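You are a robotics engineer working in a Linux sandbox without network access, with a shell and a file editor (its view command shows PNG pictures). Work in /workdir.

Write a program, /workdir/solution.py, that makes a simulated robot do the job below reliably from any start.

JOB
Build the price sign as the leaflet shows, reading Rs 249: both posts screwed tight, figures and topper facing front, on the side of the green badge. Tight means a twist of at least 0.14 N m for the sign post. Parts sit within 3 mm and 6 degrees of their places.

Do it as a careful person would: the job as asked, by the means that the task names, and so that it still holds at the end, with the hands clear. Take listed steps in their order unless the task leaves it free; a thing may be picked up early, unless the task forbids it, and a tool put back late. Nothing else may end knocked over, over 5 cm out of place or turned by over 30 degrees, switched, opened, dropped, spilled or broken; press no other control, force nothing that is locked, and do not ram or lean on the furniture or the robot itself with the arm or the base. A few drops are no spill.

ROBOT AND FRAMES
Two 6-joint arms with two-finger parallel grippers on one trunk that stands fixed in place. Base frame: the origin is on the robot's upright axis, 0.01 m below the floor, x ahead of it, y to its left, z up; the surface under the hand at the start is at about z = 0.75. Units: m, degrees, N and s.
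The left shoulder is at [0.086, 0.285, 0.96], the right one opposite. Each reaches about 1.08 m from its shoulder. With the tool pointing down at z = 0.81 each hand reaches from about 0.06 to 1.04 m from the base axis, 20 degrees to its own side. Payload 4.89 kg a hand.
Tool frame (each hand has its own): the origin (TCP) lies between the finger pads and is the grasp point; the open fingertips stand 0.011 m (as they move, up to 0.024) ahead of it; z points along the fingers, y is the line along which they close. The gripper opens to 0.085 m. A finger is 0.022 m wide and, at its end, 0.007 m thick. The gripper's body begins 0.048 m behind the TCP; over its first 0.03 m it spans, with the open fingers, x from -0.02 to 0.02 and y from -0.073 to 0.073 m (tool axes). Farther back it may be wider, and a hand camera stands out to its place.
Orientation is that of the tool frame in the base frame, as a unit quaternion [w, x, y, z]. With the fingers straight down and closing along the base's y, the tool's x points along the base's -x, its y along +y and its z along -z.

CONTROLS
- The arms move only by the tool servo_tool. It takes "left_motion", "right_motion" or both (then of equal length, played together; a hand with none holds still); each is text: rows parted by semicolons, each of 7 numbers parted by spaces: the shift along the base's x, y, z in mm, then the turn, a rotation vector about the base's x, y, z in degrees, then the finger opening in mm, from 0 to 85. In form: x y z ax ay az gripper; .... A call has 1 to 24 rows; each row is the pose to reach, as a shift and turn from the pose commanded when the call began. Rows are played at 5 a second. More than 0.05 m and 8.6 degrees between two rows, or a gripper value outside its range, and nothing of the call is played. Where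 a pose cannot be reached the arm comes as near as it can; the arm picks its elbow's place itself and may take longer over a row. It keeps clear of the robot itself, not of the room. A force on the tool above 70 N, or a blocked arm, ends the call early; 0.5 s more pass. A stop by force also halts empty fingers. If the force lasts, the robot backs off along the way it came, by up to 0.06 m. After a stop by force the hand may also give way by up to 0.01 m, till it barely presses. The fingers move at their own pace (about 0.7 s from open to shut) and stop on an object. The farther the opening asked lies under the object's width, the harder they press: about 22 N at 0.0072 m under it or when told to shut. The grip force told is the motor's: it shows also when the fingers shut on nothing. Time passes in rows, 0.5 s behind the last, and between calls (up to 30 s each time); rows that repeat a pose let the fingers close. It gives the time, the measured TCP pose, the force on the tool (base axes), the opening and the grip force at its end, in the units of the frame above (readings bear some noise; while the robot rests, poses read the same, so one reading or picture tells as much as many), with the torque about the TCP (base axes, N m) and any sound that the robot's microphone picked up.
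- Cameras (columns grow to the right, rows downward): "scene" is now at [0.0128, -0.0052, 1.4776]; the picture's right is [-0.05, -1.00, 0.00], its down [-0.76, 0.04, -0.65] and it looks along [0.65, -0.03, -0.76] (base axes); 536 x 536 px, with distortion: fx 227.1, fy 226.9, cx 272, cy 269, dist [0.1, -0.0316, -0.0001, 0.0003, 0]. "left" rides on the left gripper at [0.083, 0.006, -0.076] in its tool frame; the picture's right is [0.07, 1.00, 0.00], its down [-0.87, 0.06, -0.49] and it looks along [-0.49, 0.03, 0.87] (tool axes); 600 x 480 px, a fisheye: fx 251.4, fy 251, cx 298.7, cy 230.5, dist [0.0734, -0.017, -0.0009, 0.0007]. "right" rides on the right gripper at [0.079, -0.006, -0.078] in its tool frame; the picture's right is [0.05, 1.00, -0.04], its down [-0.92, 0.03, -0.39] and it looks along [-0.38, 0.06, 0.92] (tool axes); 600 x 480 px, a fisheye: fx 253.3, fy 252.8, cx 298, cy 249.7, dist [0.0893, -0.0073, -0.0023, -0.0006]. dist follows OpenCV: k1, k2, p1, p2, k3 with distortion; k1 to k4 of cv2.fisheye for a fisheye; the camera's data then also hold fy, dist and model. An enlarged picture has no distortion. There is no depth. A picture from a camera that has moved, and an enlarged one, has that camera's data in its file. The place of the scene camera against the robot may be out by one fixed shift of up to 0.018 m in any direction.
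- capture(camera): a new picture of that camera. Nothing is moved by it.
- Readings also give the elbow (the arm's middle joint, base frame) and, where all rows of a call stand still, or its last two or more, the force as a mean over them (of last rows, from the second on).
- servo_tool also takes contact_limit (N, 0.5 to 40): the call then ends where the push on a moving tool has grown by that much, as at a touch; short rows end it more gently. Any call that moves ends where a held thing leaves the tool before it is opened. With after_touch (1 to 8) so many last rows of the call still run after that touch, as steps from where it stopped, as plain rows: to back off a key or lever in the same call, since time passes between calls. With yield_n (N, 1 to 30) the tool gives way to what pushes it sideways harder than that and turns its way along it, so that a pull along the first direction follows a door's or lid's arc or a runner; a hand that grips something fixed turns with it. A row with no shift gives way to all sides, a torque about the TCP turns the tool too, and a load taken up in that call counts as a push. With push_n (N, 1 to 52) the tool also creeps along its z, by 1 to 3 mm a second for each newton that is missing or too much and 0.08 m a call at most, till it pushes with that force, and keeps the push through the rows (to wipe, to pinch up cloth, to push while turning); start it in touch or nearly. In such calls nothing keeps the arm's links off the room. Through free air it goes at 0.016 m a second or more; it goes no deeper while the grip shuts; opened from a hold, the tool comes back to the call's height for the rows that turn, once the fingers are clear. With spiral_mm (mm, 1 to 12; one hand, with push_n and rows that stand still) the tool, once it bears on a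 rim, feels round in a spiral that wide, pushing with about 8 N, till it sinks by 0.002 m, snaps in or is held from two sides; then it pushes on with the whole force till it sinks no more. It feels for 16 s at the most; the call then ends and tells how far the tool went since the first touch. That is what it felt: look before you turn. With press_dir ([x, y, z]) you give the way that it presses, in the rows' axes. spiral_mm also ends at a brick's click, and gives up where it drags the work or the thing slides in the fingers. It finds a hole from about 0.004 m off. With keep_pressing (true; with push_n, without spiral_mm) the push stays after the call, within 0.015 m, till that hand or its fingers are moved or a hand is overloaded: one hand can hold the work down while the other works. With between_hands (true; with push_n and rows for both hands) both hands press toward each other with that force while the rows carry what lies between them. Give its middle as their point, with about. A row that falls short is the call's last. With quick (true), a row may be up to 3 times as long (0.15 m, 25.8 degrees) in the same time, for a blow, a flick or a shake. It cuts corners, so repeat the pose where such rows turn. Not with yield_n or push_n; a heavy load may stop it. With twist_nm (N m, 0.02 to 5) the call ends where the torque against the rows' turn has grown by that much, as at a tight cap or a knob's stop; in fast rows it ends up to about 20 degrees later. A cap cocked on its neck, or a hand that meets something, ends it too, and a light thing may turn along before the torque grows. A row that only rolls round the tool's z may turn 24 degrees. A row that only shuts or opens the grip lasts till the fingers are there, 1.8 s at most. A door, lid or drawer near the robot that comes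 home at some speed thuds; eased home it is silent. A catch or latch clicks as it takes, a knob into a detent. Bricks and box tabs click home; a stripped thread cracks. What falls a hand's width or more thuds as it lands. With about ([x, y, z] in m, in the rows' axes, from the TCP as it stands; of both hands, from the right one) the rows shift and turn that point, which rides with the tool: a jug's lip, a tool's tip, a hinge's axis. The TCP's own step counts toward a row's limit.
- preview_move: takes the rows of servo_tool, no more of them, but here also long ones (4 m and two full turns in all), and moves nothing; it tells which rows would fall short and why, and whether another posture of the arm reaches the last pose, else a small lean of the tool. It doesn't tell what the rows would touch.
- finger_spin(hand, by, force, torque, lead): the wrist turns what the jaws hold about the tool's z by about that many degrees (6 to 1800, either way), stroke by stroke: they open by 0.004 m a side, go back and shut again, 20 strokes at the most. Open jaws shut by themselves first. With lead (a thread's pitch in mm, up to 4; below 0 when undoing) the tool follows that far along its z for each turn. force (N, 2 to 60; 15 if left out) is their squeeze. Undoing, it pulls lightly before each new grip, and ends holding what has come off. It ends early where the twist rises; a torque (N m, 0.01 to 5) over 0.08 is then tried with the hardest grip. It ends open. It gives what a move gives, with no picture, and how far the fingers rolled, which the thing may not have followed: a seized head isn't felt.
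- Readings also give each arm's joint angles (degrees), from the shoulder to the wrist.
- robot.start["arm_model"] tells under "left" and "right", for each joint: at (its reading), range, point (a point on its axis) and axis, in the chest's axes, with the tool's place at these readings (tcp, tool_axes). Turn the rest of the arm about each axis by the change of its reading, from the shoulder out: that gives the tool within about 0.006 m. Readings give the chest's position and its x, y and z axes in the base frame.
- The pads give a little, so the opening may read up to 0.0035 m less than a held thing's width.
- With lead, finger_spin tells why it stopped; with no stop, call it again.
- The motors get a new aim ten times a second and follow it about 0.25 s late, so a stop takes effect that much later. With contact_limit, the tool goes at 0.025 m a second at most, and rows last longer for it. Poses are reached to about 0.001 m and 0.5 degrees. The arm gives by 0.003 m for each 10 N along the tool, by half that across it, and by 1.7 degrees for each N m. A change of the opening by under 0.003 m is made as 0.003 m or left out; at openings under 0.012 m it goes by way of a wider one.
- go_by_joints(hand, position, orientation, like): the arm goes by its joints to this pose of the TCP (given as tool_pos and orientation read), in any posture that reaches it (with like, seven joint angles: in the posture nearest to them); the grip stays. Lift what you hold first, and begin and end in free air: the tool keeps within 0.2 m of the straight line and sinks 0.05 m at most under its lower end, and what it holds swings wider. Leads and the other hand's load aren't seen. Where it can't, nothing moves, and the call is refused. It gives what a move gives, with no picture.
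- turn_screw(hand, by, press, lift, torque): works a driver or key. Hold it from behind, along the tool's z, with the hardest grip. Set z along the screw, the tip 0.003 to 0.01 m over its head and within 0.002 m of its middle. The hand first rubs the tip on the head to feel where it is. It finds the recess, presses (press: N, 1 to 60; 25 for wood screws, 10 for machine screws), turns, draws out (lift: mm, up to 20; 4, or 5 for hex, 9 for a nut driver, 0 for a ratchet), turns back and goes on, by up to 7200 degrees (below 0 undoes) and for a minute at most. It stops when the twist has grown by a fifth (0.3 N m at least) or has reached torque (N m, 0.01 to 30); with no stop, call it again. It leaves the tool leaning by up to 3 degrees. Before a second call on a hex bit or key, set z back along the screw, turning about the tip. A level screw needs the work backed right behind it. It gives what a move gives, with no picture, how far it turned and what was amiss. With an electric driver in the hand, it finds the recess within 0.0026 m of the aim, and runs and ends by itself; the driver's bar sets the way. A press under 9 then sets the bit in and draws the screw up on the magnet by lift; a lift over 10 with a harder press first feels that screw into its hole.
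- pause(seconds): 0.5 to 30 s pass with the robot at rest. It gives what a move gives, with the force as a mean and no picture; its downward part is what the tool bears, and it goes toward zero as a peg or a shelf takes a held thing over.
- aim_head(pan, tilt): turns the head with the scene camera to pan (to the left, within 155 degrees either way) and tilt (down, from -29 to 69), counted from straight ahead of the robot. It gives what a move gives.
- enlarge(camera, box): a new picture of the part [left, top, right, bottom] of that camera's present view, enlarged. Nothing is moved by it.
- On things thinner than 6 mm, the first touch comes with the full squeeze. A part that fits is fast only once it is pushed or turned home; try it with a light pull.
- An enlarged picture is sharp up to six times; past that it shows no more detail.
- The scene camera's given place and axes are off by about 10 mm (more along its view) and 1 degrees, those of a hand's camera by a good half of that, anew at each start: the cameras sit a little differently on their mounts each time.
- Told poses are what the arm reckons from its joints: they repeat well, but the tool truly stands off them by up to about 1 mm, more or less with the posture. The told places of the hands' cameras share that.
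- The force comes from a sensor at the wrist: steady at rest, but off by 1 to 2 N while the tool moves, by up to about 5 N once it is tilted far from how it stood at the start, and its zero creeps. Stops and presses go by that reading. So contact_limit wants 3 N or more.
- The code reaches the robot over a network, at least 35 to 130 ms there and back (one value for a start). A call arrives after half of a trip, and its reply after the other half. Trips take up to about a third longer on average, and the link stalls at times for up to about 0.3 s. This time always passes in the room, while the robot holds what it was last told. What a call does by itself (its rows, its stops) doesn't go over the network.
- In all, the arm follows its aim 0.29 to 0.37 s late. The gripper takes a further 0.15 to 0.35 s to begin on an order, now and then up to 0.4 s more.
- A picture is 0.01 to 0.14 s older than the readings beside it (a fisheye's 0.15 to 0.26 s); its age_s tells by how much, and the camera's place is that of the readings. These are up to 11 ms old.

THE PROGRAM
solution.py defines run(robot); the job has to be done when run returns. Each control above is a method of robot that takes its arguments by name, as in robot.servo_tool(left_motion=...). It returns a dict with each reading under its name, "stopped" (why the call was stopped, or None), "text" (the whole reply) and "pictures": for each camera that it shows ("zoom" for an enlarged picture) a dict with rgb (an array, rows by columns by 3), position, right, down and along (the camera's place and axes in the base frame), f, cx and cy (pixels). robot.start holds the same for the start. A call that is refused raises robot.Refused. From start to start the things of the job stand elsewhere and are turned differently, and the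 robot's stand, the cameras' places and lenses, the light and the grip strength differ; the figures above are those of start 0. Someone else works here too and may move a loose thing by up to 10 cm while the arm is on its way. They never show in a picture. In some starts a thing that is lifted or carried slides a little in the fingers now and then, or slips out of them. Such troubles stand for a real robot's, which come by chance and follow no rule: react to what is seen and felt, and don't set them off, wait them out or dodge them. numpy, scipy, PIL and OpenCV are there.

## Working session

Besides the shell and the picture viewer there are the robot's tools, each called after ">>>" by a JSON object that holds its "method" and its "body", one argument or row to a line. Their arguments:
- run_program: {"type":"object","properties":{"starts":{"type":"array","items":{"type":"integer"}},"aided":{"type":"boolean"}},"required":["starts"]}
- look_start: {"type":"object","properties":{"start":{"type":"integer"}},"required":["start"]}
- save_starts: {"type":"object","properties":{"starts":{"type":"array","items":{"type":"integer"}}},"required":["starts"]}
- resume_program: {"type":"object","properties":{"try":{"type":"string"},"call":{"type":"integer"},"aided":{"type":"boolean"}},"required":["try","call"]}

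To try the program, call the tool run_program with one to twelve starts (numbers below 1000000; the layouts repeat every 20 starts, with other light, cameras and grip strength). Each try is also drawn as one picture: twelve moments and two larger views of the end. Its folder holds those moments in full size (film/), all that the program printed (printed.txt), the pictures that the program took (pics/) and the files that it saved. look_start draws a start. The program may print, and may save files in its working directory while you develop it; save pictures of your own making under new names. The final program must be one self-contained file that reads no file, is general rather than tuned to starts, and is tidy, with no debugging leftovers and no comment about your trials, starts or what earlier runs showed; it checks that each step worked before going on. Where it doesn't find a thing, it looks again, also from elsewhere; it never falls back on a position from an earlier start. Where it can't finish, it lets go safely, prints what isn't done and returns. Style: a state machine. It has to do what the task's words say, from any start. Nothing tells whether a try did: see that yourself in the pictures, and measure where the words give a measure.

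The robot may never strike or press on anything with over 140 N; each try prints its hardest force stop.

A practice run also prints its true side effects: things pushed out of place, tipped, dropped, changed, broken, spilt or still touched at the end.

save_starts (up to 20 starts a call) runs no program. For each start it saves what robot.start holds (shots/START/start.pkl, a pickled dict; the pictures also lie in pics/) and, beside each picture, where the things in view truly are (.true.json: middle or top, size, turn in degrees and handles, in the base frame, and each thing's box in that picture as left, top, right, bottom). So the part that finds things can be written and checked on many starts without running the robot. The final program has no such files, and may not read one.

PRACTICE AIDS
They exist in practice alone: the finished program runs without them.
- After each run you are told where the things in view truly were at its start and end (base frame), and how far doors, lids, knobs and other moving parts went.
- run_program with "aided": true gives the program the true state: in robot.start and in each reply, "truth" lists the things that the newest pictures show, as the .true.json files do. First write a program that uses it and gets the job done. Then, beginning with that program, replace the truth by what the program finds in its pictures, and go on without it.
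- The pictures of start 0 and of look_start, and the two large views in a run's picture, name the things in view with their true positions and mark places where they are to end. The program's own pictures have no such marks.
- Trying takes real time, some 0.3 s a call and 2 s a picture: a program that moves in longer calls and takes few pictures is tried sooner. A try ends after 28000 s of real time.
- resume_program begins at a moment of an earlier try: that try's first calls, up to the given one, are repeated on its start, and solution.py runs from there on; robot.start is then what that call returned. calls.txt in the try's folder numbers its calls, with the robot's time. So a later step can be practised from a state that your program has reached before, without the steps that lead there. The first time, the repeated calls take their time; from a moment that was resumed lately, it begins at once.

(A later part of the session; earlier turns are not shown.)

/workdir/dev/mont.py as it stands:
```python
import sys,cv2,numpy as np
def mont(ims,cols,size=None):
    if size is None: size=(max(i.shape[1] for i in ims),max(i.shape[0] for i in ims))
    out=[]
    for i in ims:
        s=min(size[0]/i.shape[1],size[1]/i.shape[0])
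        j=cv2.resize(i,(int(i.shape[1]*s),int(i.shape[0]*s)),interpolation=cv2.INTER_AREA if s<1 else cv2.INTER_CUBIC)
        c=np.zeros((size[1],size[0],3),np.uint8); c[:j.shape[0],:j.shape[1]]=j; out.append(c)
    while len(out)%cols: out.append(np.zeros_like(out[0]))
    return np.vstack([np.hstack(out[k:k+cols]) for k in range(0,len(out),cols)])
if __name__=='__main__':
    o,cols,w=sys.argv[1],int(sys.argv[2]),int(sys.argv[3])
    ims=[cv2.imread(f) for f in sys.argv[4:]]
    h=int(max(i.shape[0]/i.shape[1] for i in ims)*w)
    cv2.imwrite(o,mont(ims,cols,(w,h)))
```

```bash
cd /workdir && cat src/37_scene.py src/40_arm.py src/45_plan.py
```

```text
class Scene:
    """What is known to be where."""

    PIECES = {"topper": 1, "tile": 8, "frame": 1, "post": 2}
    ON_THE_LEVEL = (2.5, 2.5, 0.5, 0.3, 0.3, 5.0)
    PROPPED_UP = (3.0, 3.0, 4.0, 8.0, 8.0, 5.0)
    CONFIRMED = 0.55

    def __init__(self, scale, foot_pose):
        self.scale = scale
        self.shapes = kit_shapes(scale)
        self.foot = Thing("foot", self.shapes["foot"], foot_pose)
        self.sign = [self.foot]
        self.loose = []
        self.fixtures = np.zeros((0, 3))

    def but(self, *left_out):
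        return [thing for thing in self.sign + self.loose if thing not in left_out]

    def room_for(self, body, *ignored):
        """How far a thing stays from all that is known."""
        points = apply(body.pose, body.shape.skin(4.0))
        gaps = [100.0, *body.clearance(self.fixtures)]
        for thing in self.but(body, *ignored):
            corners = thing.corners
            near = np.all((points > corners.min(0) - 30) & (points < corners.max(0) + 30), axis=1)
            gaps.append(thing.clearance(points[near]).min(initial=100.0))
        return min(gaps)

    def update(self, views, centre, wanted=None):
        """Drops what has gone from the patch round the centre, and adds what is new there.

        The wanted kind is also looked for on the table, on the foot and fallen over.
        """
        for thing in list(self.loose):
            if sum(view.shows(thing.corners).mean() > 0.7 for view in views) > 1:
                if settle(thing, views, self.ON_THE_LEVEL, self.but(thing), restarts=4).support < self.CONFIRMED:
                    self.loose.remove(thing)
        ground = Ground(views, centre, 190, self.but())
        for kind, shape in ((kind, self.shapes[kind]) for kind in self.PIECES):
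            if kind == "post":
                elsewhere = np.abs(self.fixtures - centre)[:, :2].max(1) > 130
                self.fixtures = np.vstack([self.fixtures[elsewhere], ground.fixtures()])
            levels = (0, -BOARD_THICKNESS, FOOT_TOP) if kind == wanted else (0,)
            poses = resting_poses(kind, shape)[:None if kind in (wanted, "post") else 1]
            for level, resting in itertools.product(levels, poses):
                self.search(ground, kind, shift(self.scale * level * Z) @ resting)
        for thing in self.unread():
            self.read(thing, views)

    def search(self, ground, kind, resting):
        missing = self.PIECES[kind] - sum(thing.kind == kind for thing in self.but())
        if missing <= 0:
            return
        found = []
        for score, pose in ground.likely_poses(self.shapes[kind], resting, missing + 3):
            thing = Thing(kind, self.shapes[kind], pose)
            if len(found) == missing or score < (0.29 if kind == "post" else 0.38) or self.is_taken(thing):
                continue
            twins = [thing, thing.turned_over(Z)] if kind == "frame" else [thing]
            thing = max((settle(twin, ground.views, self.ON_THE_LEVEL, self.but()) for twin in twins),
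                        key=lambda twin: twin.support)
            if 0.25 < thing.support < 0.7:
                propped = not thing.stands and kind != "post"
                settle(thing, ground.views, self.PROPPED_UP if propped else self.ON_THE_LEVEL, self.but(), restarts=12)
            if thing.support > self.CONFIRMED and not self.is_taken(thing):
                self.loose.append(thing)
                found.append(thing)
        ground.leave_out(found)

    def is_taken(self, thing):
        """Whether something else is known to be in the thing's place."""
        points = apply(thing.pose, thing.shape.skin(3.0))
        points = points[thing.clearance(points) < 0.01]
        return (any(np.mean(other.clearance(points) < 0) > 0.05 for other in self.but(thing))
                or thing.kind == "post" and np.sum(thing.clearance(self.fixtures) < 0) > 25)

    def unread(self):
        return [thing for thing in self.loose if thing.kind in ("tile", "topper") and not thing.label]

    def read(self, thing, views):
        """Notes what a tile or the topper says, and on which side."""
        axes = (0 * Z, Z) if thing.stands or thing.kind == "topper" else (0 * Z, Z, Y, X)
        twins = [thing.turned_over(axis) for axis in axes]
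        readings = [read_front(twin, views, self.but(thing)) for twin in twins]
        (_, label), twin = max(zip(readings, twins), key=lambda reading: reading[0][0])
        if label:
            thing.pose, thing.label = twin.pose, label
        elif label == "":
            thing.pose = twin.turned_over(Z).pose
            thing.label = "offer" if thing.kind == "topper" else thing.label

    def move_sign(self, foot_pose):
        move = foot_pose @ inverse(self.foot.pose)
        for thing in self.sign:
            thing.pose = move @ thing.pose


# ----------------------------------------------------------------------------
# The arms. Poses are given in the job frame: its origin lies under the foot's
# middle, x runs along the price, y away from the badge and z up.
# ----------------------------------------------------------------------------

class Setback(Exception):
    """A step did not work out."""


def tool_pose(at, pointing, camera_side):
    z = unit(np.array(pointing, float))
    y = unit(np.cross(z, camera_side))
    pose = shift(at)
    pose[:3, :3] = np.array([np.cross(y, z), y, z]).T
    return pose


def from_above(at, side, tilt=0.0):
    """The tool pointing down with its camera at the bearing side; tilt leans it over to that side."""
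    return shift(at) @ turn(side * Z) @ turn(tilt * Y) @ tool_pose(0 * Z, -Z, X)


class Arm:
    ROW_MM, ROW_DEGREES, ROLL_DEGREES, MOST_ROWS = 45.0, 8.3, 23.0, 24
    TOUCH_N, PRESS_N = 4.5, 9.0

    def __init__(self, robot, name, readings):
        self.robot, self.name, self.readings = robot, name, readings
        self.side = -1 if name == "left" else 1
        self.outward = 90 - 90 * self.side
        self.load, self.in_hand = None, np.eye(4)
        self.job = np.eye(4)
        self.mount_error = np.eye(4)
        self.commanded = self.told
        self.opening = 85.0
        self.lens = robot.capture(camera=name)["pictures"][name]
        self.told_mount = inverse(self.told) @ camera_pose(self.lens)
        model = robot.start["arm_model"][name]
        points, axes = 1000 * np.array(model["point"]), np.array(model["axis"])
        self.shoulder = points[0] + 1000 * np.array(robot.start["chest position"])
        self.sideways = (points[5] - points[0]) @ axes[1]
        links = [np.linalg.norm(np.cross(points[b] - points[a], axes[1])) for a, b in ((1, 3), (3, 4))]
        self.most_stretch = sum(links) - 8
        self.wrist_link = abs((points[6] - points[5]) @ axes[5])
        self.hand_length = abs((1000 * np.array(model["tcp"]) - points[5]) @ axes[6])
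        self.roll_limit = model["range"][6][1] - 5

    # Readings.

    def follow_load(self):
        """Moves the held thing along with the hand, as long as it is between the fingers."""
        if self.load:
            self.load.pose = self.pose @ self.in_hand
            if self.width < 1.5:
                kind, self.load = self.load.kind, None
                raise Setback(f"the {kind} slipped out of the fingers")

    def hold(self, thing):
        """Notes that the thing, as it is now, rides with the hand."""
        self.load, self.in_hand = thing, inverse(self.pose) @ thing.pose

    @property
    def told(self):
        w, *xyz = self.readings[self.name + "_orientation"]
        pose = shift(1000 * np.array(self.readings[self.name + "_tool_pos"]))
        pose[:3, :3] = Rotation.from_quat([*xyz, w]).as_matrix()
        return pose

    @property
    def pose(self):
        return inverse(self.job) @ self.told

    @property
    def aim(self):
        return inverse(self.job) @ self.commanded

    @property
    def mount(self):
        return self.told_mount @ self.mount_error

    @property
    def width(self):
        return 1000 * self.readings[self.name + "_width"]

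    @property
    def twist(self):
        return self.readings[self.name + "_ft_torque"][2]

    @property
    def gripper(self):
        return self.gripper_at(self.pose, self.width)

    def gripper_at(self, pose, opening):
        return Thing("gripper", gripper_shape(opening, place(self.mount)), pose)

    # Kinematics.

    def wrist(self, pose):
        """The arm's stretch, the wrist's sideways bend, and the tool's pose with the last joint at zero."""
        told = self.job @ pose
        pointing = told[:3, 2]
        span = place(told) - self.hand_length * pointing - self.shoulder
        plane = np.arctan2(span[1], span[0]) - np.arcsin(np.clip(self.sideways / np.hypot(*span[:2]), -1, 1))
        normal = np.array([-np.sin(plane), np.cos(plane), 0])
        outward = unit(np.cross(pointing, normal))
        stretch = np.linalg.norm(span - self.wrist_link * outward - self.sideways * normal)
        bend = np.degrees(np.arcsin(abs(pointing @ normal)))
        return stretch, bend, inverse(self.job) @ tool_pose(place(told), pointing, -outward)

    def roll_of(self, pose):
        return heading(inverse(self.wrist(pose)[2]) @ pose)

    def rolled(self, pose, roll):
        return self.wrist(pose)[2] @ turn(roll * Z)

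    def overreach(self, pose):
        """By how much the pose is too far for the arm; infinite if its joints forbid the pose."""
        stretch, bend, _ = self.wrist(pose)
        allowed = stretch > 170 and bend < 65 and abs(self.roll_of(pose)) < self.roll_limit
        return max(0.0, stretch - self.most_stretch) if allowed else np.inf

    def reaches(self, *poses):
        return not any(self.overreach(pose) for pose in poses)

    def within_reach(self, pose):
        """The pose, leant back towards the shoulder by as little as brings it into reach."""
        axis = unit(np.cross(pose[:3, 2], place(pose) - apply(inverse(self.job), self.shoulder)))
        for _ in range(60):
            if self.wrist(pose)[0] <= self.most_stretch:
                break
            pose = nudged(pose, np.r_[0 * Z, 0.5 * axis])
        return pose

    def line(self, start, goal, step):
        """Rows along a straight line, turning the way that the last joint allows."""
        rolls = self.roll_of(start), self.roll_of(goal)
        needed = max(distance(place(start), place(goal)) / step, angle_between(start, goal) / self.ROW_DEGREES)
        while needed < 200:
            rows, count = [], int(needed + 0.999)
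            for share in np.linspace(0, 1, count + 1)[1:]:
                between = (1 - share) * start + share * goal
                between[:3, 2] = unit(between[:3, 2])
                rows.append(self.within_reach(self.rolled(between, np.interp(share, (0, 1), rolls))))
            widest = max(map(angle_between, [start] + rows, rows), default=0.0)
            if widest <= self.ROW_DEGREES:
                return rows
            needed = max(count + 1, count * widest / self.ROW_DEGREES)
        raise Setback(f"the {self.name} arm has no smooth way to its goal")

    def path(self, goals, step):
        stops = [self.aim, *map(self.within_reach, goals)]
        return [row for start, goal in zip(stops, stops[1:]) for row in self.line(start, goal, step)]

    # Moves.

    def play(self, rows, **options):
        """Plays poses as rows. Returns why the robot stopped early, or None."""
        for first in range(0, len(rows), self.MOST_ROWS):
            poses = [self.job @ row for row in rows[first:first + self.MOST_ROWS]]
            numbers = [(*(place(pose) - place(self.commanded)), *rotation_between(self.commanded, pose),
                        self.opening) for pose in poses]
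            text = "; ".join(" ".join(f"{value:.3f}" for value in row) for row in numbers)
            self.readings.update(self.robot.servo_tool(**{self.name + "_motion": text}, **options))
            self.commanded, stopped = poses[-1], self.readings["stopped"]
            if stopped or "push_n" in options or not self.is_at(self.aim, 2.5, 1.5):
                self.commanded = self.told
            self.follow_load()
            if stopped:
                return stopped
        return None

    def is_at(self, goal, mm, degrees):
        return distance(place(self.pose), place(goal)) < mm and angle_between(self.pose, goal) < degrees

    def move(self, *goals, step=ROW_MM, roughly=False):
        """Moves through free air from pose to pose."""
        stopped = self.play(self.path(goals, step))
        if stopped or not (roughly or self.is_at(self.within_reach(goals[-1]), 5, 3)):
            raise Setback(f"the {self.name} hand did not get there ({stopped or 'out of reach'})")

    def feel(self, *goals, step=5.0):
        """Moves gently from pose to pose; True if it was stopped by a touch before the end."""
        touched = self.play(self.path(goals, step), contact_limit=self.TOUCH_N)
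        return bool(touched) and not self.is_at(self.within_reach(goals[-1]), 2.5, 3)

    def press(self, direction, **options):
        """Pushes firmly for three seconds, and follows as far as the push takes the tool."""
        self.play([self.aim] * 15, push_n=self.PRESS_N, press_dir=(self.job[:3, :3] @ direction).tolist(), **options)

    def roll(self, degrees, step=ROLL_DEGREES, lead=0.0, **options):
        """Turns clockwise about the tool's axis, advancing by lead a turn. Returns why it stopped, or None."""
        calls = int(np.ceil(abs(degrees) / 165))
        for _ in range(calls):
            count = int(np.ceil(abs(degrees) / calls / step))
            angles = degrees / calls * np.arange(1, count + 1) / count
            stopped = self.play([self.aim @ turn(angle * Z) @ shift(lead * angle / 360 * Z) for angle in angles],
                                **options)
            if stopped:
                return stopped
        return None

    def grip(self, opening):
        self.opening = float(np.clip(opening, 0, 85))
        self.play([self.aim])

    def let_go(self, back):
        """Opens just enough, draws back along the fingers, and then opens wide."""
        self.load = None
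        self.grip(self.opening or self.width + 12)
        self.move(self.aim @ shift(-back * Z), step=15, roughly=True)
        self.grip(85)

    def rest(self):
        self.readings.update(self.robot.pause(seconds=0.5))
        self.follow_load()

    def look(self, points, blockers=()):
        """An enlarged picture of the points; the arm has to be at rest."""
        box = zoom_box(self.lens, self.pose @ self.mount, points)
        picture = self.robot.enlarge(camera=self.name, box=box)["pictures"]["zoom"]
        pose = inverse(self.job) @ camera_pose(picture) @ self.mount_error
        return View(picture, pose, [self.gripper, *blockers])

    def viewpoint(self, eye, side, tilt=0.0):
        """A tool pose in reach that brings the camera to the eye, or as near as may be."""
        pose = from_above(eye, side, tilt) @ shift(-place(self.mount))
        homeward = unit((apply(inverse(self.job), self.shoulder) - eye) * (1, 1, 0))
        for _ in range(30):
            pose = self.rolled(pose, np.clip(self.roll_of(pose), 2 - self.roll_limit, self.roll_limit - 2))
            if self.reaches(pose):
                break
            pose = shift((10 if self.wrist(pose)[0] > self.most_stretch / 2 else -10) * homeward) @ pose
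        return pose


# ----------------------------------------------------------------------------
# The leaflet's steps, and the ways to take hold of the parts.
# ----------------------------------------------------------------------------

# A part's place over the foot's middle, the kinds that carry it, and how far it goes in.
Step = namedtuple("Step", "name kind label x z carriers depth")
FRAME_SEAT = FOOT_TOP + POST_SHOULDER
STEPS = [
    *(Step(f"{side} post", "post", None, x, FOOT_TOP, ("foot",), STUD_TOP - FOOT_TOP)
      for side, x in (("right", STUD_X), ("left", -STUD_X))),
    Step("frame", "frame", None, 0, FRAME_SEAT, ("foot", "post"), POST_TOP - POST_SHOULDER),
    *(Step(f"tile {label}", "tile", label, (slot - 1.5) * SLOT_PITCH, FRAME_SEAT + SLOT_FLOOR, ("frame",),
           FRAME_TOP - SLOT_FLOOR) for slot, label in enumerate(("Rs", "2", "4", "9"))),
    Step("topper", "topper", "offer", 0, FRAME_SEAT + FRAME_TOP - HOLE_DEPTH, ("frame",), HOLE_DEPTH),
]

# The tool's pose in the part's frame, the width held, the opening before, and how much worse than the best it is.
Grasp = namedtuple("Grasp", "pose width opening cost")


def top_grasps(part, scale):
    """Holds from the part's top, as it is put in."""
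    width, middle, depths, offsets, tilts = {
        "post": (16, 0, (41, 30, 22), (0,), (0,)),
        "frame": (12.2, 0.3, (32, 22, 13), (0, -SLOT_PITCH, SLOT_PITCH), (0, -15, 15)),
        "tile": (5, 0, (20,), (0, -7, 7), (0,)),
        "topper": (8, 0, (32, 20), (0, -25, 25), (0, -15, 15)),
    }[part.kind]
    sides = range(0, 360, 15 if part.kind == "post" else 180)
    for depth, offset, tilt, side, play in itertools.product(depths, offsets, tilts, sides, (16, 9)):
        tips = (scale * offset, middle, part.shape.high[2] - scale * depth)
        cost = (depths[0] - depth) / 10 + abs(offset) / 15 + abs(tilt) / 8 + (16 - play) / 5
        yield Grasp(from_above(tips, side, tilt) @ shift(-fingertip(width) * Z), scale * width, width + play, cost)


def lying_post_grasps(post, scale):
    """Holds from above on a post that lies, which leave its top free for the other hand."""
    spots = ((10, 25.8, 0), (16, 25.8, 1.5), (3, 25.8, 2), (37, 16, 2))
    for (z, width, cost), sink, roll, pitch, play in itertools.product(
            spots, (7, 3.5), (0, -12, 12, -24, 24), (0, -20, 20), (14, 8)):
        pose = turn(roll * Z) @ tool_pose(scale * z * Z, -post.pose[2, :3], -Z) @ turn(pitch * Y)
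        yield Grasp(pose @ shift((sink - fingertip(width)) * Z), scale * width, scale * width + play,
                    cost + (7 - sink) / 2 + abs(roll) / 10 + abs(pitch) / 12 + (14 - play) / 5)


def lying_plate_grasps(plate):
    """The same for a tile, the frame or the topper, by two of its edges."""
    half_length, half_thick, height = plate.shape.high
    up = np.sign(plate.pose[2, 1]) * Y
    if plate.kind == "tile":
        width = 2 * half_length
        spots = [(height / 2 * Z, side * Z, 1 + side) for side in (-1, 1)]
        spots += [(z * Z, -Z, 1) for z in (10, 20, 40) if plate.label]
    else:
        bottom = plate.shape.boxes[0, 2, 0]
        width = height - bottom
        spots = [(np.array([x, 0, (bottom + height) / 2]), np.sign(x) * X, abs(x) / 20) for x in (-46, 46)]
    for (spot, camera_side, cost), pitch, play in itertools.product(spots, (0, 20), (14, 8)):
        tips = spot + (1.2 + 11 * np.sin(np.radians(pitch)) - half_thick) * up
        pose = tool_pose(tips, -up, camera_side) @ turn(-pitch * Y) @ shift(-fingertip(width) * Z)
        yield Grasp(pose, width, width + play, cost + pitch / 8 + (14 - play) / 5)


def best_grasp(arm, scene, part, grasps):
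    """The merit of the hold in reach that keeps best clear of other things, and that hold."""
    best = (-np.inf, None)
    for grasp in sorted(grasps, key=lambda grasp: grasp.cost):
        pose = part.pose @ grasp.pose
        if 7 - grasp.cost > best[0] and arm.overreach(pose) < 18:
            grippers = [arm.gripper_at(arm.within_reach(pose @ shift(-back * Z)), grasp.opening)
                        for back in (0, 35, 70)]
            room = min(scene.room_for(gripper, part) for gripper in grippers)
            merit = min(room, 5) + min(room, 20) / 10 - grasp.cost - arm.overreach(pose) / 4
            if room > 0.5 and grippers[0].bottom > part.bottom + 0.5 and merit > best[0]:
                best = (merit, grasp)
    return best
```

```bash
cd /workdir && cat src/47_hands.py
```

```text
class Hands:
    """Both arms over the scene: how they get about, and how they look at it."""

    TABLE_Z = 750.0
    LOOSE_TOP = FOOT_TOP + TOPPER_TOP
    LEAFLET_Y = 190.0
    MOST_SLIDE = 25.0

    def __init__(self, robot):
        readings = dict(robot.start)
        self.robot = robot
        self.arms = [Arm(robot, name, readings) for name in ("left", "right")]
        self.scene = Scene(1.0, np.eye(4))

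    def other(self, arm):
        return self.arms[arm is self.arms[0]]

    def nearest_first(self, point):
        return sorted(self.arms, key=lambda arm: -arm.side * point[0])

    # Getting about.

    def travel(self, arm, goal, roughly=False):
        """Up, across above everything on the way, and down to the goal."""
        if arm.is_at(goal, 3, 2):
            return
        ends = (arm.aim, goal)
        top, hang = self.LOOSE_TOP, 35.0
        way = np.linspace(place(arm.aim), place(goal), 30) * (1, 1, 0)
        if self.scene.foot.clearance(way).min() < 135:
            top = max(top, *(thing.top for thing in self.scene.sign))
        if arm.load:
            hang = self.MOST_SLIDE + max(end[2, 3] - arm.load.twin_at(end @ arm.in_hand).bottom for end in ends)
        arm.move(*(shift(max(0.0, top + hang + 22 - end[2, 3]) * Z) @ end for end in ends), goal, roughly=roughly)

    def go_to_view(self, arm, eye, side, tilt=0.0):
        pose = arm.viewpoint(np.minimum(eye, (np.inf, self.LEAFLET_Y, np.inf)), side, tilt)
        while self.scene.room_for(arm.gripper_at(pose, 85)) < 15:
            pose = shift(10 * Z) @ pose
        self.travel(arm, pose, roughly=True)

    def park(self, arm):
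        self.go_to_view(arm, np.array([330.0 * arm.side, -260, 330]), -90)

    def watch(self, arm, point):
        """Puts the arm's camera before the point, to look at it from the robot's side."""
        side = -90 + 22 * arm.side
        self.go_to_view(arm, point + apply(turn(side * Z), (265, 0, 135)), side, 50)

    # Looking.

    def view_from(self, arm, eye, side, tilt, points):
        self.go_to_view(arm, np.array(eye, float), side, tilt)
        arm.rest()
        return arm.look(points, [self.other(arm).gripper])

    def views_of(self, arm, points):
        """The points as this hand and as the other hand see them."""
        arm.rest()
        return [one.look(block_round(points, 20), [self.other(one).gripper]) for one in (arm, self.other(arm))]

    def head_view(self, x, y):
        lens = self.robot.capture(camera="scene")["pictures"]["scene"]
        box = zoom_box(lens, camera_pose(lens), block((x, y, self.TABLE_Z), (220, 250, 0)))
        picture = self.robot.enlarge(camera="scene", box=box)["pictures"]["zoom"]
        return View(picture, camera_pose(picture))

    def overviews(self):
        """Views of the table in the base frame: from the head, again with the hands aside, then from each hand."""
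        yield self.head_view(700, 0)
        for arm in self.arms:
            arm.job = np.eye(4)
            arm.move(shift(max(0.0, self.TABLE_Z + 300 - arm.aim[2, 3]) * Z) @ arm.aim,
                     from_above((450, -400 * arm.side, self.TABLE_Z + 300), 180), roughly=True)
        for spot in ((700, 0), (450, 0), (650, 300), (650, -300)):
            yield self.head_view(*spot)
        for arm in self.arms:
            aside, spot = arm.aim, np.array([680, -100 * arm.side, self.TABLE_Z])
            arm.move(from_above(spot + 300 * Z, 180), roughly=True)
            arm.rest()
            view = arm.look(block(spot, (220, 220, 0)))
            arm.move(aside, roughly=True)
            yield view

    def calibrate(self, arm):
        """Ties the arm and its camera to the foot. Returns the kit's scale."""
        s, facing, views, corners = arm.side, self.scene.foot.pose, [], []
        self.park(self.other(arm))
        for *eye, side, tilt in ((150 * s, -30, 210, arm.outward, 25), (50 * s, -10, 210, arm.outward, 0),
                                 (100 * s, -50, 220, -90, 0), (0, -170, 170, -90, 35), (0, -60, 330, -90, 0),
                                 (0, 30, 220, -90, 0), (-100 * s, -50, 220, -90, 0),
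                                 (-50 * s, -10, 210, 180 - arm.outward, 0)):
            view = self.view_from(arm, eye, side, tilt, block(FOOT_TOP * Z, (112, 55, 0)))
            for foot, pixels in find_badge(view, FOOT_TOP):
                if angle_between(foot, facing) < 60:
                    views.append(view)
                    corners.append(pixels)
        if len(views) < 5:
            raise Setback(f"the {arm.name} camera does not see the badge")
        foot, mount_error, scale, support = calibrate(views, corners, arm.job @ facing)
        if support < 0.8:
            raise Setback(f"the {arm.name} camera's views of the foot do not agree")
        arm.job, arm.mount_error = foot @ inverse(facing), mount_error
        return scale

    def follow_sign(self, arm):
        """Looks at the badge from where the arm is. If the sign has moved, notes where to, and returns True."""
        foot, scale = self.scene.foot, self.scene.scale
        arm.rest()
        view = arm.look(block_round(foot.corners, 70), [self.other(arm).gripper])
        for pose, _ in find_badge(view, scale * BADGE_TOP):
            seen = foot.twin_at(pose @ shift((1 - scale) * BADGE.mean(0)))
            if (angle_between(seen.pose, foot.pose) < 90
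                    and settle(seen, [view], (2.5, 2.5, 0, 0, 0, 3), self.scene.but(foot), restarts=6).support > 0.55
                    and np.abs(seen.corners - foot.corners).max() > 4):
                self.scene.move_sign(seen.pose)
                return True
        return False

    def survey(self, spot, wanted=None):
        """Looks at the work surface round the spot from three sides."""
        centre = np.array([*spot[:2], 30.0])
        arm, patch = self.nearest_first(centre)[0], block(centre, (135, 135, 0))
        self.park(self.other(arm))
        views = [self.view_from(arm, centre + apply(turn(side * Z), (90, 0, 255)), side, 0, patch)
                 for side in (90 - 75 * arm.side, -90, 90 + 75 * arm.side)]
        self.scene.update(views, centre, wanted)

    def read(self, thing):
        """Looks at the printed side of a standing tile or topper until it can be read."""
        arm = self.nearest_first(thing.middle)[0]
        for swing in (0, 30, -30, 180, 0):
            if thing.label or not thing.stands:
                return
            self.park(self.other(arm))
            side = heading(thing.pose) - 90 + swing
            unread = [other for other in self.scene.unread() if distance(other.middle, thing.middle) < 130]
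            eye = thing.middle * (1, 1, 0) + apply(turn(side * Z), (105, 0, 200))
            view = self.view_from(arm, eye, side, 0, np.vstack([other.corners for other in unread]))
            for other in unread:
                self.scene.read(other, [view])

    def show_underside(self, arm):
        """Turns the held part's side that faces away from the palm towards the other hand's camera."""
        spot = place(self.scene.foot.pose) + (0, -170, 220)
        pointing = unit(np.array([-arm.side, 0.5, -0.3]))
        self.travel(arm, tool_pose(spot, pointing, Y))
        side = bearing(pointing)
        self.go_to_view(self.other(arm), spot + apply(turn(side * Z), (250, 0, 80)), side, 50)
```

```bash
cd /workdir && cat src/50_job.py
```

```text
# ----------------------------------------------------------------------------
# The job, as a state machine. Each state's method returns the next state.
# ----------------------------------------------------------------------------

class State(enum.Enum):
    FIND_FOOT = "find_foot"
    CALIBRATE = "calibrate"
    FIND_PART = "find_part"
    PICK = "pick"
    HAND_OVER = "hand_over"
    ALIGN = "align"
    INSERT = "insert"
    CHECK = "check"
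    SCREW = "screw"
    RECOVER = "recover"
    PUT_BACK = "put_back"
    FINISH = "finish"
    END = "end"


class Job:
    """Goes through the leaflet's steps, each from FIND_PART to CHECK. A setback leads to RECOVER."""

    STATIONS = [(225, 10), (-225, 10), (0, 0), (-220, -170), (0, -170), (220, -170), (-420, 0), (420, 0)]
    MOST_SETBACKS = 8
    ROUND_THE_POST = 36.0
    TIGHT_NM, TWIST_NOISE_NM = 0.14, 0.025

    def __init__(self, robot):
        self.robot = robot
        self.hands = Hands(robot)
        self.calibrated = False
        self.steps = list(STEPS)
        self.setbacks = 0
        self.arm = self.hands.arms[0]
        self.part = self.grasp = self.taken_from = self.last_seen = None
        self.tight = False

    def run(self):
        state = State.FIND_FOOT
        while state is not State.END:
            try:
                state = getattr(self, state.value)()
            except (Setback, self.robot.Refused) as setback:
                print(f"Setback in {state.value}: {setback}")
                self.setbacks += 1
                state = State.RECOVER if self.setbacks < self.MOST_SETBACKS + 4 else State.END
        print("Not done: " + ", ".join(step.name for step in self.steps) if self.steps else "The sign is built.")

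    # The present step.

    @property
    def scene(self):
        return self.hands.scene

    @property
    def helper(self):
        return self.hands.other(self.arm)

    @property
    def step(self):
        return self.steps[0]

    @property
    def depth(self):
        return self.scene.scale * self.step.depth

    @property
    def carriers(self):
        return [thing for thing in self.scene.sign if thing.kind in self.step.carriers]

    @property
    def gives_up(self):
        return self.setbacks > self.MOST_SETBACKS

    def seat(self, height=0.0):
        """The present part's place, or a pose so much above it."""
        carrier = self.carriers[0]
        base = FRAME_SEAT if carrier.kind == "frame" else 0.0
        return carrier.pose @ shift(self.scene.scale * np.array([self.step.x, 0, self.step.z - base]) + height * Z)

    def height_over_seat(self):
        return (inverse(self.seat()) @ self.part.pose)[2, 3]

    def tool_over_seat(self, height, arm=None, grasp=None):
        """The tool's pose with the part so high above its place. A post may be turned at will."""
        arm = arm or self.arm
        hold = grasp.pose if grasp else inverse(arm.in_hand)
        spin = arm.outward - heading(self.seat() @ hold) if self.step.kind == "post" else 0.0
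        return self.seat(height) @ turn(spin * Z) @ hold

    def can_insert(self, arm, grasp):
        return arm.reaches(*(self.tool_over_seat(height, arm, grasp) for height in (0, self.depth + 6)))

    # The states.

    def find_foot(self):
        """Finds the badge and lays the job frame under the foot; after a setback, the other way round."""
        for view in self.hands.overviews():
            ways = [foot for foot, _ in find_badge(view, self.hands.TABLE_Z + 20)]
            if ways:
                foot = ways[self.setbacks % 2]
                self.scene.foot.pose = turn(180 * (foot[0, 1] < 0) * Z)
                for arm in self.hands.arms:
                    arm.job = foot @ self.scene.foot.pose
                return State.CALIBRATE
        raise Setback("the badge is not in sight")

    def calibrate(self):
        """Ties both hand cameras to the foot, and takes stock on either side of it."""
        scale = np.mean([self.hands.calibrate(arm) for arm in self.hands.arms])
        left, right = self.hands.arms
        if distance(place(left.job), place(right.job)) > 5:
            raise Setback("the arms do not agree on where the foot is")
        self.hands.scene = Scene(scale, self.scene.foot.pose)
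        self.calibrated, self.setbacks = True, 0
        for station in self.STATIONS[:2]:
            self.hands.survey(station)
        return State.FIND_PART

    def find_part(self):
        """Chooses the step's part, looking further and further round if need be."""
        if self.last_seen is None and self.choose_part():
            return State.PICK
        first = self.last_seen or self.STATIONS[self.step.kind != "tile"]
        for station in sorted({first, *self.STATIONS}, key=lambda station: distance(station, first)):
            self.hands.survey(station, self.step.kind)
            if self.choose_part():
                self.last_seen = None
                return State.PICK
        raise Setback(f"the {self.step.name} is nowhere to be taken")

    def pick(self):
        """Makes sure from close by that the part is still there, grips it and lifts it."""
        arm, part, grasp = self.arm, self.part, self.grasp

        def above(height):
            pose = part.pose @ grasp.pose
            return pose @ shift((max(part.top, TOPPER_TOP) + height - pose[2, 3]) / pose[2, 2] * Z)

        self.hands.park(self.helper)
        self.hands.travel(arm, above(46))
        arm.rest()
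        view = arm.look(block_round(part.corners, 15))
        if settle(part, [view], (1.5, 1.5, 0.3, 0.2, 0.2, 2), self.scene.but(part), restarts=3).support < 0.5:
            raise Setback(f"the {self.step.name} is no longer where it was")
        arm.grip(grasp.opening)
        if arm.feel(above(38), part.pose @ grasp.pose):
            raise Setback(f"the hand met something on its way to the {self.step.name}")
        self.taken_from = part.pose
        self.close_on(arm, grasp)
        self.scene.loose.remove(part)
        arm.move(shift(20 * Z) @ arm.aim, step=5)
        return self.carry_on()

    def hand_over(self):
        """Passes a part that was lying to the other hand, which takes it by its top."""
        giver, taker, part = self.arm, self.helper, self.part
        if part.label != self.step.label:
            self.hands.show_underside(giver)
            self.read_part(self.measure_load())
            self.hands.park(taker)
            if part.label != self.step.label:
                return State.PUT_BACK
        pose, grasp = self.plan_hand_over()
        self.hands.travel(giver, pose)
        self.hands.travel(taker, part.pose @ grasp.pose @ shift(-75 * Z))
        view = self.measure_load()[1]
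        goal = shift(place(taker.pose @ taker.mount) - view.eye) @ part.pose @ grasp.pose
        if not taker.is_at(goal @ shift(-75 * Z), 15, 8):
            raise Setback(f"the {self.step.name} has slid in the fingers")
        taker.grip(grasp.opening + 6)
        if taker.feel(goal @ shift(-60 * Z), goal):
            raise Setback("the hands met something as they closed in")
        self.close_on(taker, grasp)
        self.taken_from = shift(part.twin_at(self.taken_from).middle * (1, 1, 0))
        giver.let_go(70)
        self.hands.park(giver)
        return State.ALIGN

    def align(self):
        """Brings the part just over its place, by what both hands see."""
        arm = self.arm
        self.hands.travel(arm, self.tool_over_seat(self.depth + 40), roughly=True)
        self.watch_seat()
        self.read_part(self.measure_load(self.carriers))
        if angle_between(arm.pose, self.tool_over_seat(0)) > 90:
            raise Setback(f"the {self.step.name} faces the wrong way")
        if self.part.label != self.step.label:
            return State.PUT_BACK
        for _ in range(3):
            if arm.feel(self.tool_over_seat(max(self.height_over_seat(), self.depth + 9)),
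                        self.tool_over_seat(self.depth + 6)):
                raise Setback(f"the {self.step.name} met something above its place")
            self.measure_load(self.carriers)
            if arm.is_at(self.tool_over_seat(self.depth + 6), 3, 2):
                return State.INSERT
        raise Setback(f"the {self.step.name} does not line up with its place")

    def insert(self):
        """Lowers the part and presses it home; if it catches on the rim, feels round for the way in."""
        arm, down = self.arm, -self.seat()[:3, 2]
        home = THREAD_LENGTH if self.part.kind == "post" else 0.0
        arm.feel(self.tool_over_seat(self.depth + 2), self.tool_over_seat(home - 2.5), step=2)
        for search in ({}, {"spiral_mm": 2}):
            if home + 1.5 < self.height_over_seat() < self.depth + 2.5:
                arm.press(down, **search)
        if abs(self.height_over_seat() - home) > 2.5:
            raise Setback(f"the {self.step.name} did not go home")
        self.scene.sign.append(self.part)
        arm.let_go(45)
        return State.CHECK

    def check(self):
        """Looks whether the part sits in its place. If it does not, it is taken anew."""
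        part = self.part
        self.hands.travel(self.arm, self.tool_over_seat(45, grasp=self.grasp), roughly=True)
        self.watch_seat()
        part.pose = self.seat()
        views = self.hands.views_of(self.arm, np.vstack([part.corners, part.corners + self.depth * Z]))
        axes = self.seat(part.shape.middle[2])
        settle_slid(part, views, axes, self.scene.but(part))
        settle_together(part, axes, (1, 1, 3, 1, 2, 1), self.carriers, views, self.scene.but(part, *self.carriers))
        *sideways, proud = apply(inverse(axes), part.middle)
        unscrewed = part.kind == "post" and not self.tight
        if part.support < 0.45 or np.hypot(*sideways) > 3 or proud > 2.2 + unscrewed * THREAD_LENGTH or lean(part.pose) > 5:
            self.scene.sign.remove(part)
            self.scene.loose.append(part)
            raise Setback(f"the {self.step.name} does not sit in its place")
        if unscrewed:
            return State.SCREW
        self.steps.pop(0)
        self.part, self.tight, self.setbacks = None, False, 0
        return State.FIND_PART if self.steps else State.FINISH

    def screw(self):
        """Runs the post down its thread by the shaft, then tightens it by its wider base."""
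        arm, height = self.arm, np.clip(self.height_over_seat(), 0, THREAD_LENGTH)
        for _ in range(7):
            self.take_post(height + 41 * self.scene.scale, -160)
            stopped = arm.roll(320, lead=THREAD_PITCH, twist_nm=0.1)
            height = max(0.0, height - THREAD_PITCH * (arm.roll_of(arm.pose) + 160) / 360)
            arm.grip(self.ROUND_THE_POST)
            if stopped and self.tighten(height):
                self.tight = True
                arm.let_go(75)
                return State.CHECK
        raise Setback(f"the {self.step.name} does not get tight")

    def recover(self):
        """Frees the hands, and works out from where the step goes on."""
        if not self.calibrated:
            return State.END if self.gives_up else State.FIND_FOOT
        for arm in (self.helper, self.arm):
            arm.rest()
            if not arm.load and arm.opening < 85:
                arm.let_go(70)
        if self.arm.load:
            self.hands.park(self.helper)
            return State.PUT_BACK if self.gives_up else self.carry_on()
        if self.gives_up or not self.steps:
            return State.FINISH
        if self.part in self.scene.sign:
            return State.CHECK
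        return self.track_lost_part() if self.part else State.FIND_PART

    def put_back(self):
        """Sets the part down where it came from: it is the wrong one, or the job cannot go on."""
        arm, goal = self.arm, self.taken_from @ inverse(self.arm.in_hand)
        self.hands.park(self.helper)
        self.hands.travel(arm, shift(50 * Z) @ goal, roughly=True)
        arm.feel(shift(-15 * Z) @ goal, step=3)
        self.scene.loose.append(self.part)
        self.part, self.setbacks = None, self.setbacks + 1
        arm.let_go(70)
        return State.FINISH if self.gives_up else State.FIND_PART

    def finish(self):
        """Takes both hands clear."""
        for arm in (self.helper, self.arm):
            self.hands.park(arm)
        return State.END

    # Choosing and taking.

    def choose_part(self):
        """Picks out the part, the arm and the hold for this step. False if there is none."""
        parts = [thing for thing in self.scene.loose if thing.kind == self.step.kind]
        for part in parts:
            if not any(other.label == self.step.label for other in parts):
                self.hands.read(part)
        parts = [part for part in parts if part.label == self.step.label] or [part for part in parts if not part.label]
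        best = -np.inf
        for part in parts:
            on_the_foot = self.scene.foot.clearance([part.middle * (1, 1, 0)])[0] < 1
            for further, arm in enumerate(self.hands.nearest_first(part.middle)):
                merit, grasp = best_grasp(arm, self.scene, part, self.grasps_for(arm, part))
                merit += 10 * on_the_foot - 3 * further
                if merit > best:
                    best, self.arm, self.part, self.grasp = merit, arm, part, grasp
        return best > -np.inf

    def grasps_for(self, arm, part):
        if not part.stands:
            return lying_post_grasps(part, self.scene.scale) if part.kind == "post" else lying_plate_grasps(part)
        return [grasp._replace(cost=grasp.cost + 0.5 * (grasp.pose[0, 0] * arm.side < 0))
                for grasp in top_grasps(part, self.scene.scale) if self.can_insert(arm, grasp)]

    def close_on(self, arm, grasp):
        arm.grip(0)
        if not max(grasp.width - 3.6, 2) < arm.width < grasp.width + 2:
            raise Setback(f"the fingers did not close on the {self.step.name}")
        self.arm, self.grasp = arm, grasp
        self.part.pose = arm.pose @ inverse(grasp.pose)
        arm.hold(self.part)

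    def carry_on(self):
        held_by_its_top = self.grasp.pose[2, 2] < -0.7
        return State.ALIGN if held_by_its_top else State.HAND_OVER

    def track_lost_part(self):
        """A part that fell over its place may have gone home. One that is seen there is taken anew."""
        part, over_seat = self.part, distance(self.part.middle[:2], place(self.seat())[:2]) < 15
        if over_seat and part not in self.scene.loose:
            self.scene.sign.append(part)
            return State.CHECK
        if not over_seat or part.support < 0.5:
            self.scene.loose = [thing for thing in self.scene.loose if thing is not part]
            self.last_seen = tuple(part.middle[:2])
        self.part, self.tight = None, False
        return State.FIND_PART

    def plan_hand_over(self):
        """A pose in which the hand offers the part's top to the other hand, and that hand's hold."""
        giver, taker, part = self.arm, self.helper, self.part
        in_the_way = apply(inverse(giver.in_hand), giver.gripper_at(giver.pose, giver.width + 12).shape.skin(4.0))
        grasps = [grasp for grasp in top_grasps(part, self.scene.scale)
                  if abs(grasp.pose[1, 1]) > 0.99 and self.can_insert(taker, grasp)
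                  and taker.gripper_at(grasp.pose, grasp.opening + 6).clearance(in_the_way).min() > 3]
        offer = tool_pose(0 * Z, (-giver.side, 0, -1), Z) @ inverse(tool_pose(0 * Z, Z, giver.in_hand[:3, 2]))
        for height, ahead, swing in itertools.product((140, 200, 260), (170, 230, 110), (0, -20, 20, -40, 40)):
            pose = shift(place(self.scene.foot.pose) + (0, -ahead, height)) @ turn(swing * Z) @ offer
            offered = part.twin_at(pose @ giver.in_hand)
            for grasp in sorted(grasps, key=lambda grasp: (grasp.cost, (offered.pose @ grasp.pose)[1, 0]))[:4]:
                hold = offered.pose @ grasp.pose
                bodies = (offered, giver.gripper_at(pose, 85), taker.gripper_at(hold, 85))
                if (giver.reaches(pose) and taker.reaches(hold, hold @ shift(-75 * Z))
                        and min(min(self.scene.room_for(body), body.bottom) for body in bodies) > 25):
                    return pose, grasp
        raise Setback("the hands cannot meet")

    # Measuring.

    def watch_seat(self):
        self.hands.watch(self.helper, place(self.seat(self.depth)))
        if self.hands.follow_sign(self.helper):
            self.hands.park(self.helper)
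            raise Setback("the sign has been moved")

    def measure_load(self, carriers=()):
        """Measures how the part sits in the fingers, and where its carriers are. Returns the views."""
        arm, part = self.arm, self.part
        beyond = self.seat() if carriers else shift(self.hands.MOST_SLIDE * arm.pose[:3, 2]) @ part.pose
        views = self.hands.views_of(arm, np.vstack([part.corners, part.twin_at(beyond).corners]))
        part.pose, pads = arm.pose @ inverse(self.grasp.pose), arm.pose @ shift(12 * Z)
        settle_slid(part, views, pads, self.scene.but(part))
        support = settle_together(part, pads, (1.5, 0.7, 1.5, 0.4, 2.0, 0.5), carriers, views,
                                  self.scene.but(part, *carriers))
        if part.support < 0.5:
            raise Setback(f"the {self.step.name} cannot be made out in the fingers")
        arm.hold(part)
        if support < 0.35:
            raise Setback(f"the place for the {self.step.name} cannot be made out")
        return views

    def read_part(self, views):
        """Reads the held tile or topper, which may turn out to be the other way round."""
        if self.step.label:
            before = self.part.pose
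            self.scene.read(self.part, views)
            flip = inverse(before) @ self.part.pose
            self.grasp = self.grasp._replace(pose=inverse(flip) @ self.grasp.pose)
            self.taken_from = self.taken_from @ flip
            self.arm.hold(self.part)

    # Screwing.

    def take_post(self, tips_height, roll):
        """Grips the post on its stud, with the last joint at roll. Returns the twist read before the grip."""
        arm = self.arm
        arm.opening = self.ROUND_THE_POST
        arm.roll(roll - arm.roll_of(arm.aim))
        arm.feel(arm.rolled(self.seat(tips_height + fingertip(20)) @ from_above(0 * Z, 0), roll))
        free = arm.twist
        arm.grip(0)
        if arm.width < 10:
            raise Setback(f"the {self.step.name} is not on its stud")
        return free

    def tighten(self, height):
        """Turns on by small steps. True once the post has borne more than the twist that counts as tight."""
        arm, twists = self.arm, []
        free = self.take_post(height + self.scene.scale * POST_TOP - 71, -40)
        while len(twists) < 20 and sum(twist > self.TIGHT_NM + 2 * self.TWIST_NOISE_NM for twist in twists) < 2:
            arm.roll(4, step=2)
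            twists.append(arm.twist - free)
        arm.grip(self.ROUND_THE_POST)
        return max(twists) > self.TIGHT_NM + self.TWIST_NOISE_NM


def run(robot):
    Job(robot).run()
```

```bash
cd /workdir && cat dev/build.sh && cat dev/trace.py && cat dev/off.py && cat dev/ed.py && ls dev runs | head -80
```

```text
#!/bin/sh
# dev/build.sh [extra files]: no argument = the final program
cd /workdir && cat src/*.py "$@" > solution.py && python -m py_compile solution.py && rm -rf __pycache__ && wc -l solution.py


# ---- development logging ----
import builtins, pickle, time, traceback
_f = open('out.txt', 'w'); _R = {}; _DUMP = {'views': [], 'events': []}
np.set_printoptions(precision=2, suppress=True, linewidth=200, legacy='1.25')
def log(*a): builtins.print('%6.1f' % _R.get('time', 0), *a, file=_f, flush=True)
def print(*a): log('PRINT', *a); builtins.print(*a)
def six(p): return np.r_[place(p), rotation_between(np.eye(4), p)]
def _wrap(owner, name, after=None, before=None):
    old = getattr(owner, name) if owner else globals()[name]
    def new(*a, **k):
        b = before(*a, **k) if before else None
        r = old(*a, **k)
        if after: after(r, b, *a, **k)
        return r
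    if owner: setattr(owner, name, new)
    else: globals()[name] = new
_n = [0]
def _v(r, b, self, picture, pose, blockers=()):
    _n[0] += 1; self.number = _n[0]
    _DUMP['views'].append(dict(number=_n[0], meta={k: v for k, v in picture.items() if k != 'rgb'}, pose=pose, blockers=[(x.shape.boxes, x.pose) for x in blockers]))
_wrap(View, '__init__', _v)
_T = {}
def _note(name, k, reply):
    _R.update(reply); t = reply['text']; st = reply['stopped'] or ''
    if st and 'as was asked' not in st and 'torque grew' not in st or 'ound' in t or 'reach' in t: log('   !', st[:100], '|', ' '.join(l[:160] for l in t.split('\n') if 'ound' in l or 'reach' in l or 'first touch' in l))
    for x in reply.get('truth', []):
        c = 1000 * np.array(x['centre']); n = x['name']
        if 'post' not in n and n in _T and distance(c[:2], _T[n][:2]) > 8 and abs(c[2] - _T[n][2]) < 3: log('   TRUTH moved', n, _T[n], c)
        _T[n] = c
def _th(t): return (t.kind, t.pose.copy(), t.label, t.support)
def _save(): pickle.dump(_DUMP, open('data.pkl', 'wb'))
def _state(name):
    def before(self):
        log('==', name, self.steps[0].name if self.steps else '', self.arm.name, 'call', _calls[0], 'cpu %.0f' % time.process_time())
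        _DUMP['events'].append(('state', name, _n[0], _calls[0], dict(scale=self.scene.scale, sign=[_th(t) for t in self.scene.sign], loose=[_th(t) for t in self.scene.loose], fixtures=self.scene.fixtures, arms=[(a.job, a.mount_error) for a in self.hands.arms], steps=len(self.steps))))
    return before
for _s in State:
    if _s is not State.END: _wrap(Job, _s.value, before=_state(_s.value))
_wrap(None, 'calibrate', lambda r, b, V, *a: log('  cal', len(V), place(r[0]), '%.2f' % heading(r[0]), six(r[1]), 'scale %.4f sup %.2f' % r[2:]))
_wrap(Scene, 'update', lambda r, b, self, V, c, w=None: log('  survey', [v.number for v in V], c[:2], w, '; '.join('%s%s %s h%.0f l%.0f %.2f' % (t.kind, '' if t.label is None else '=' + t.label, t.middle.round().astype(int), heading(t.pose), lean(t.pose), t.support) for t in self.loose)))
_wrap(None, 'read_front', lambda r, b, t, V, o: r[0] and len(V) < 3 and log('   read', [v.number for v in V], t.middle.round(), '%.2f' % r[0], repr(r[1])))
_in = []
def _set(r, b, t, V, *a, **k):
    if len(V) < 3 and not _in:
        log('   settle', t.kind, [v.number for v in V], 'moved', six(inverse(b) @ t.pose), 'sup %.2f' % t.support); _DUMP['events'].append(('fit', [(v.number, v.pose) for v in V], [_th(t)], b))
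_wrap(None, 'settle', _set, lambda t, *a, **k: t.pose.copy())
_wrap(None, 'settle_slid', lambda *a, **k: (_in.pop(), _set(*a, **k)), lambda t, *a, **k: (_in.append(1), t.pose.copy())[1])
def _tog(r, b, t, ax, sp, C, V, o):
    log('   together', six(inverse(b[0]) @ t.pose), 'sup %.2f' % t.support, 'carrier', six(inverse(b[1][0]) @ C[0].pose) if C else '', '%.2f' % r, 'cam', V[1].eye - b[2]); _DUMP['events'].append(('fit', [(v.number, v.pose) for v in V], [_th(x) for x in (t, *C)], b[0]))
_wrap(None, 'settle_together', _tog, lambda t, ax, sp, C, V, o: (t.pose.copy(), [c.pose.copy() for c in C], V[1].eye))
_wrap(Job, 'choose_part', lambda r, b, self: log('  choose', r, *((self.arm.name, self.part.middle, 'side %.0f' % heading(self.part.pose @ self.grasp.pose), place(self.grasp.pose), self.grasp[1:], 'room %.1f' % self.scene.room_for(self.arm.gripper_at(self.part.pose @ self.grasp.pose, self.grasp.opening), self.part)) if r else ())))
_wrap(Arm, 'grip', lambda r, b, self, o: o == 0 and log('   grip', self.name, 'w %.1f' % self.width, 'F', self.force, self.readings[self.name + '_grip_force']))
_wrap(Arm, 'roll', lambda r, b, self, d, **k: self.opening == 0 and log('   roll %.0f -> %.0f' % (d, self.roll_of(self.pose)), 'tw %.3f' % self.twist, 'F', self.force))
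_J = []
def _off(self): return six(inverse(_J[0].seat()) @ self.load.pose) if self.load else ''
_wrap(Arm, 'feel', lambda r, b, self, *g, **k: (r or self.load) and log('   feel', self.name, r, 'left', place(g[-1]) - place(self.pose), 'off', _off(self)))
_wrap(Arm, 'press', lambda r, b, self, d, **k: log('   press', k, 'F', self.force, 'off', _off(self)))
Arm.force = property(lambda self: np.array(self.readings[self.name + "_wrist_force"]) @ self.job[:3, :3])
_calls = [0]
class _Robot:
    def __init__(self, robot): self._r = robot; self.start = robot.start; self.Refused = robot.Refused
    def __getattr__(self, name):
        def call(**k):
            _calls[0] += 1
            r = getattr(self._r, name)(**k); _note(name, k, r)
            return r
        return call
def run(robot):
    try:
        _J.append(Job(_Robot(robot))); _J[0].run()
    except Exception:
        log(traceback.format_exc()); builtins.print(traceback.format_exc()[-600:])
    _save()
"""offline helpers: exec the src files and load recorded views"""
import glob,pickle,sys,time,os,json
for _f in sorted(glob.glob('/workdir/src/*.py')): exec(compile(open(_f).read(),_f,'exec'))
sys.path.insert(0,'/workdir/dev')
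from mont import mont
np.set_printoptions(precision=2, suppress=True, linewidth=200)
def zooms(run): return sorted(glob.glob(run+'/pics/*zoom.png'),key=lambda f:int(os.path.basename(f).split('_')[0]))
def loadv(run,d):
    rgb=cv2.imread(zooms(run)[d['number']-1])[:,:,::-1]
    v=View(dict(d['meta'],rgb=rgb),d['pose'],[Thing('g',Shape(b),p) for b,p in d['blockers']]); v.raw=rgb
    return v
def data(run): return pickle.load(open(run+'/data.pkl','rb'))
def draw(v,things,k=1,col=(0,255,0)):
    im=cv2.resize(np.ascontiguousarray(v.raw[:,:,::-1]),None,fx=k,fy=k,interpolation=cv2.INTER_CUBIC)
    for t in things:
        b=inverse(t.pose); p=apply(t.pose,t.shape.outline(apply(b,v.eye),b[:3,2])[0])
        if not len(p): continue
        p=p[v.shows(p,[o for o in things if o is not t])]
        for q in (v.project(p)+0.5)*k-0.5: cv2.circle(im,(int(round(q[0])),int(round(q[1]))),0 if k<2 else 1,col,-1)
    return im
def crop(v,things,focus,size=330,pad=12):
    p=v.project(focus.corners); c=(p.min(0)+p.max(0))/2; h=np.ptp(p,axis=0).max()/2+pad; k=size/(2*h)
    M=np.array([[k,0,size/2-k*c[0]],[0,k,size/2-k*c[1]]])
    im=cv2.warpAffine(np.ascontiguousarray(v.raw[:,:,::-1]),M,(size,size),flags=cv2.INTER_CUBIC)
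    e=Edges(v,v.pose,focus.shape,focus.pose,0.7,[o for o in things if o is not focus])
    if len(e.points):
        for q,ok in zip(v.project(apply(focus.pose,e.points))@M[:,:2].T+M[:,2],e.close): cv2.circle(im,(int(round(q[0])),int(round(q[1]))),1,(0,255,0) if ok else (0,0,255),-1)
    return im
class FakeRobot:
    class Refused(Exception): pass
    def __init__(self,start): self.start=pickle.load(open(f'/workdir/shots/{start%20}/start.pkl','rb'))
    def capture(self,camera): return self.start
def job_at(run,pred):
    """the Job as it stood at the first state event for which pred(name, steps left, event) holds"""
    run='/workdir/runs/'+run; D=data(run); j=Job(FakeRobot(int(run.split('start')[1])))
    e=next(e for e in D['events'] if e[0]=='state' and pred(e[1],e[4]['steps'],e)); s=e[4]
    sc=j.hands.scene=Scene(s['scale'],np.eye(4)); sc.fixtures=s['fixtures']; j.steps=STEPS[len(STEPS)-s['steps']:]
    def th(k,p,l,su): t=Thing(k,sc.shapes[k],p); t.label,t.support=l,su; return t
    sc.sign=[th(*t) for t in s['sign']]; sc.foot=sc.sign[0]; sc.loose=[th(*t) for t in s['loose']]
    for a,(jb,m) in zip(j.hands.arms,s['arms']): a.job,a.mount_error=jb,m
    j.view=lambda n: loadv(run,D['views'][n-1])
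    return j
def sub(f,a,b,n=1):
    f='/workdir/'+f; s=open(f).read(); assert s.count(a)>=1,(f,a); open(f,'w').write(s.replace(a,b,n))
def between(f,a,b,new):
    f='/workdir/'+f; s=open(f).read(); i=s.index(a); j=s.index(b,i) if b else len(s); open(f,'w').write(s[:i]+new+s[j:])
dev:
base0.py
base1.py
build.sh
collect.py
ed.py
fx0.pkl
fx1.pkl
geo1.py
geo2.py
geo3.py
geo4.py
geo5.py
ins.py
log.py
mont.py
off.py
showcrop.py
showfit.py
t1.py
t2.py
t3.py
t4.py
tab.py
trace.py
tw.py
v0.py

runs:
002_start0
003_start0
004_start0
005_start0
006_start0
007_start0
008_start0
009_start0
011_start1
011_start8
012_start0
012_start1
012_start12
012_start13
012_start18
012_start19
012_start2
012_start3
012_start4
012_start7
012_start8
012_start9
013_start0
013_start1
014_start12
014_start17
014_start18
014_start19
014_start2
014_start3
014_start4
014_start5
014_start6
014_start7
014_start8
014_start9
015_start6
016_start6
017_start10
017_start11
017_start13
017_start14
017_start15
017_start16
017_start19
017_start2
017_start6
017_start7
017_start8
017_start9
```

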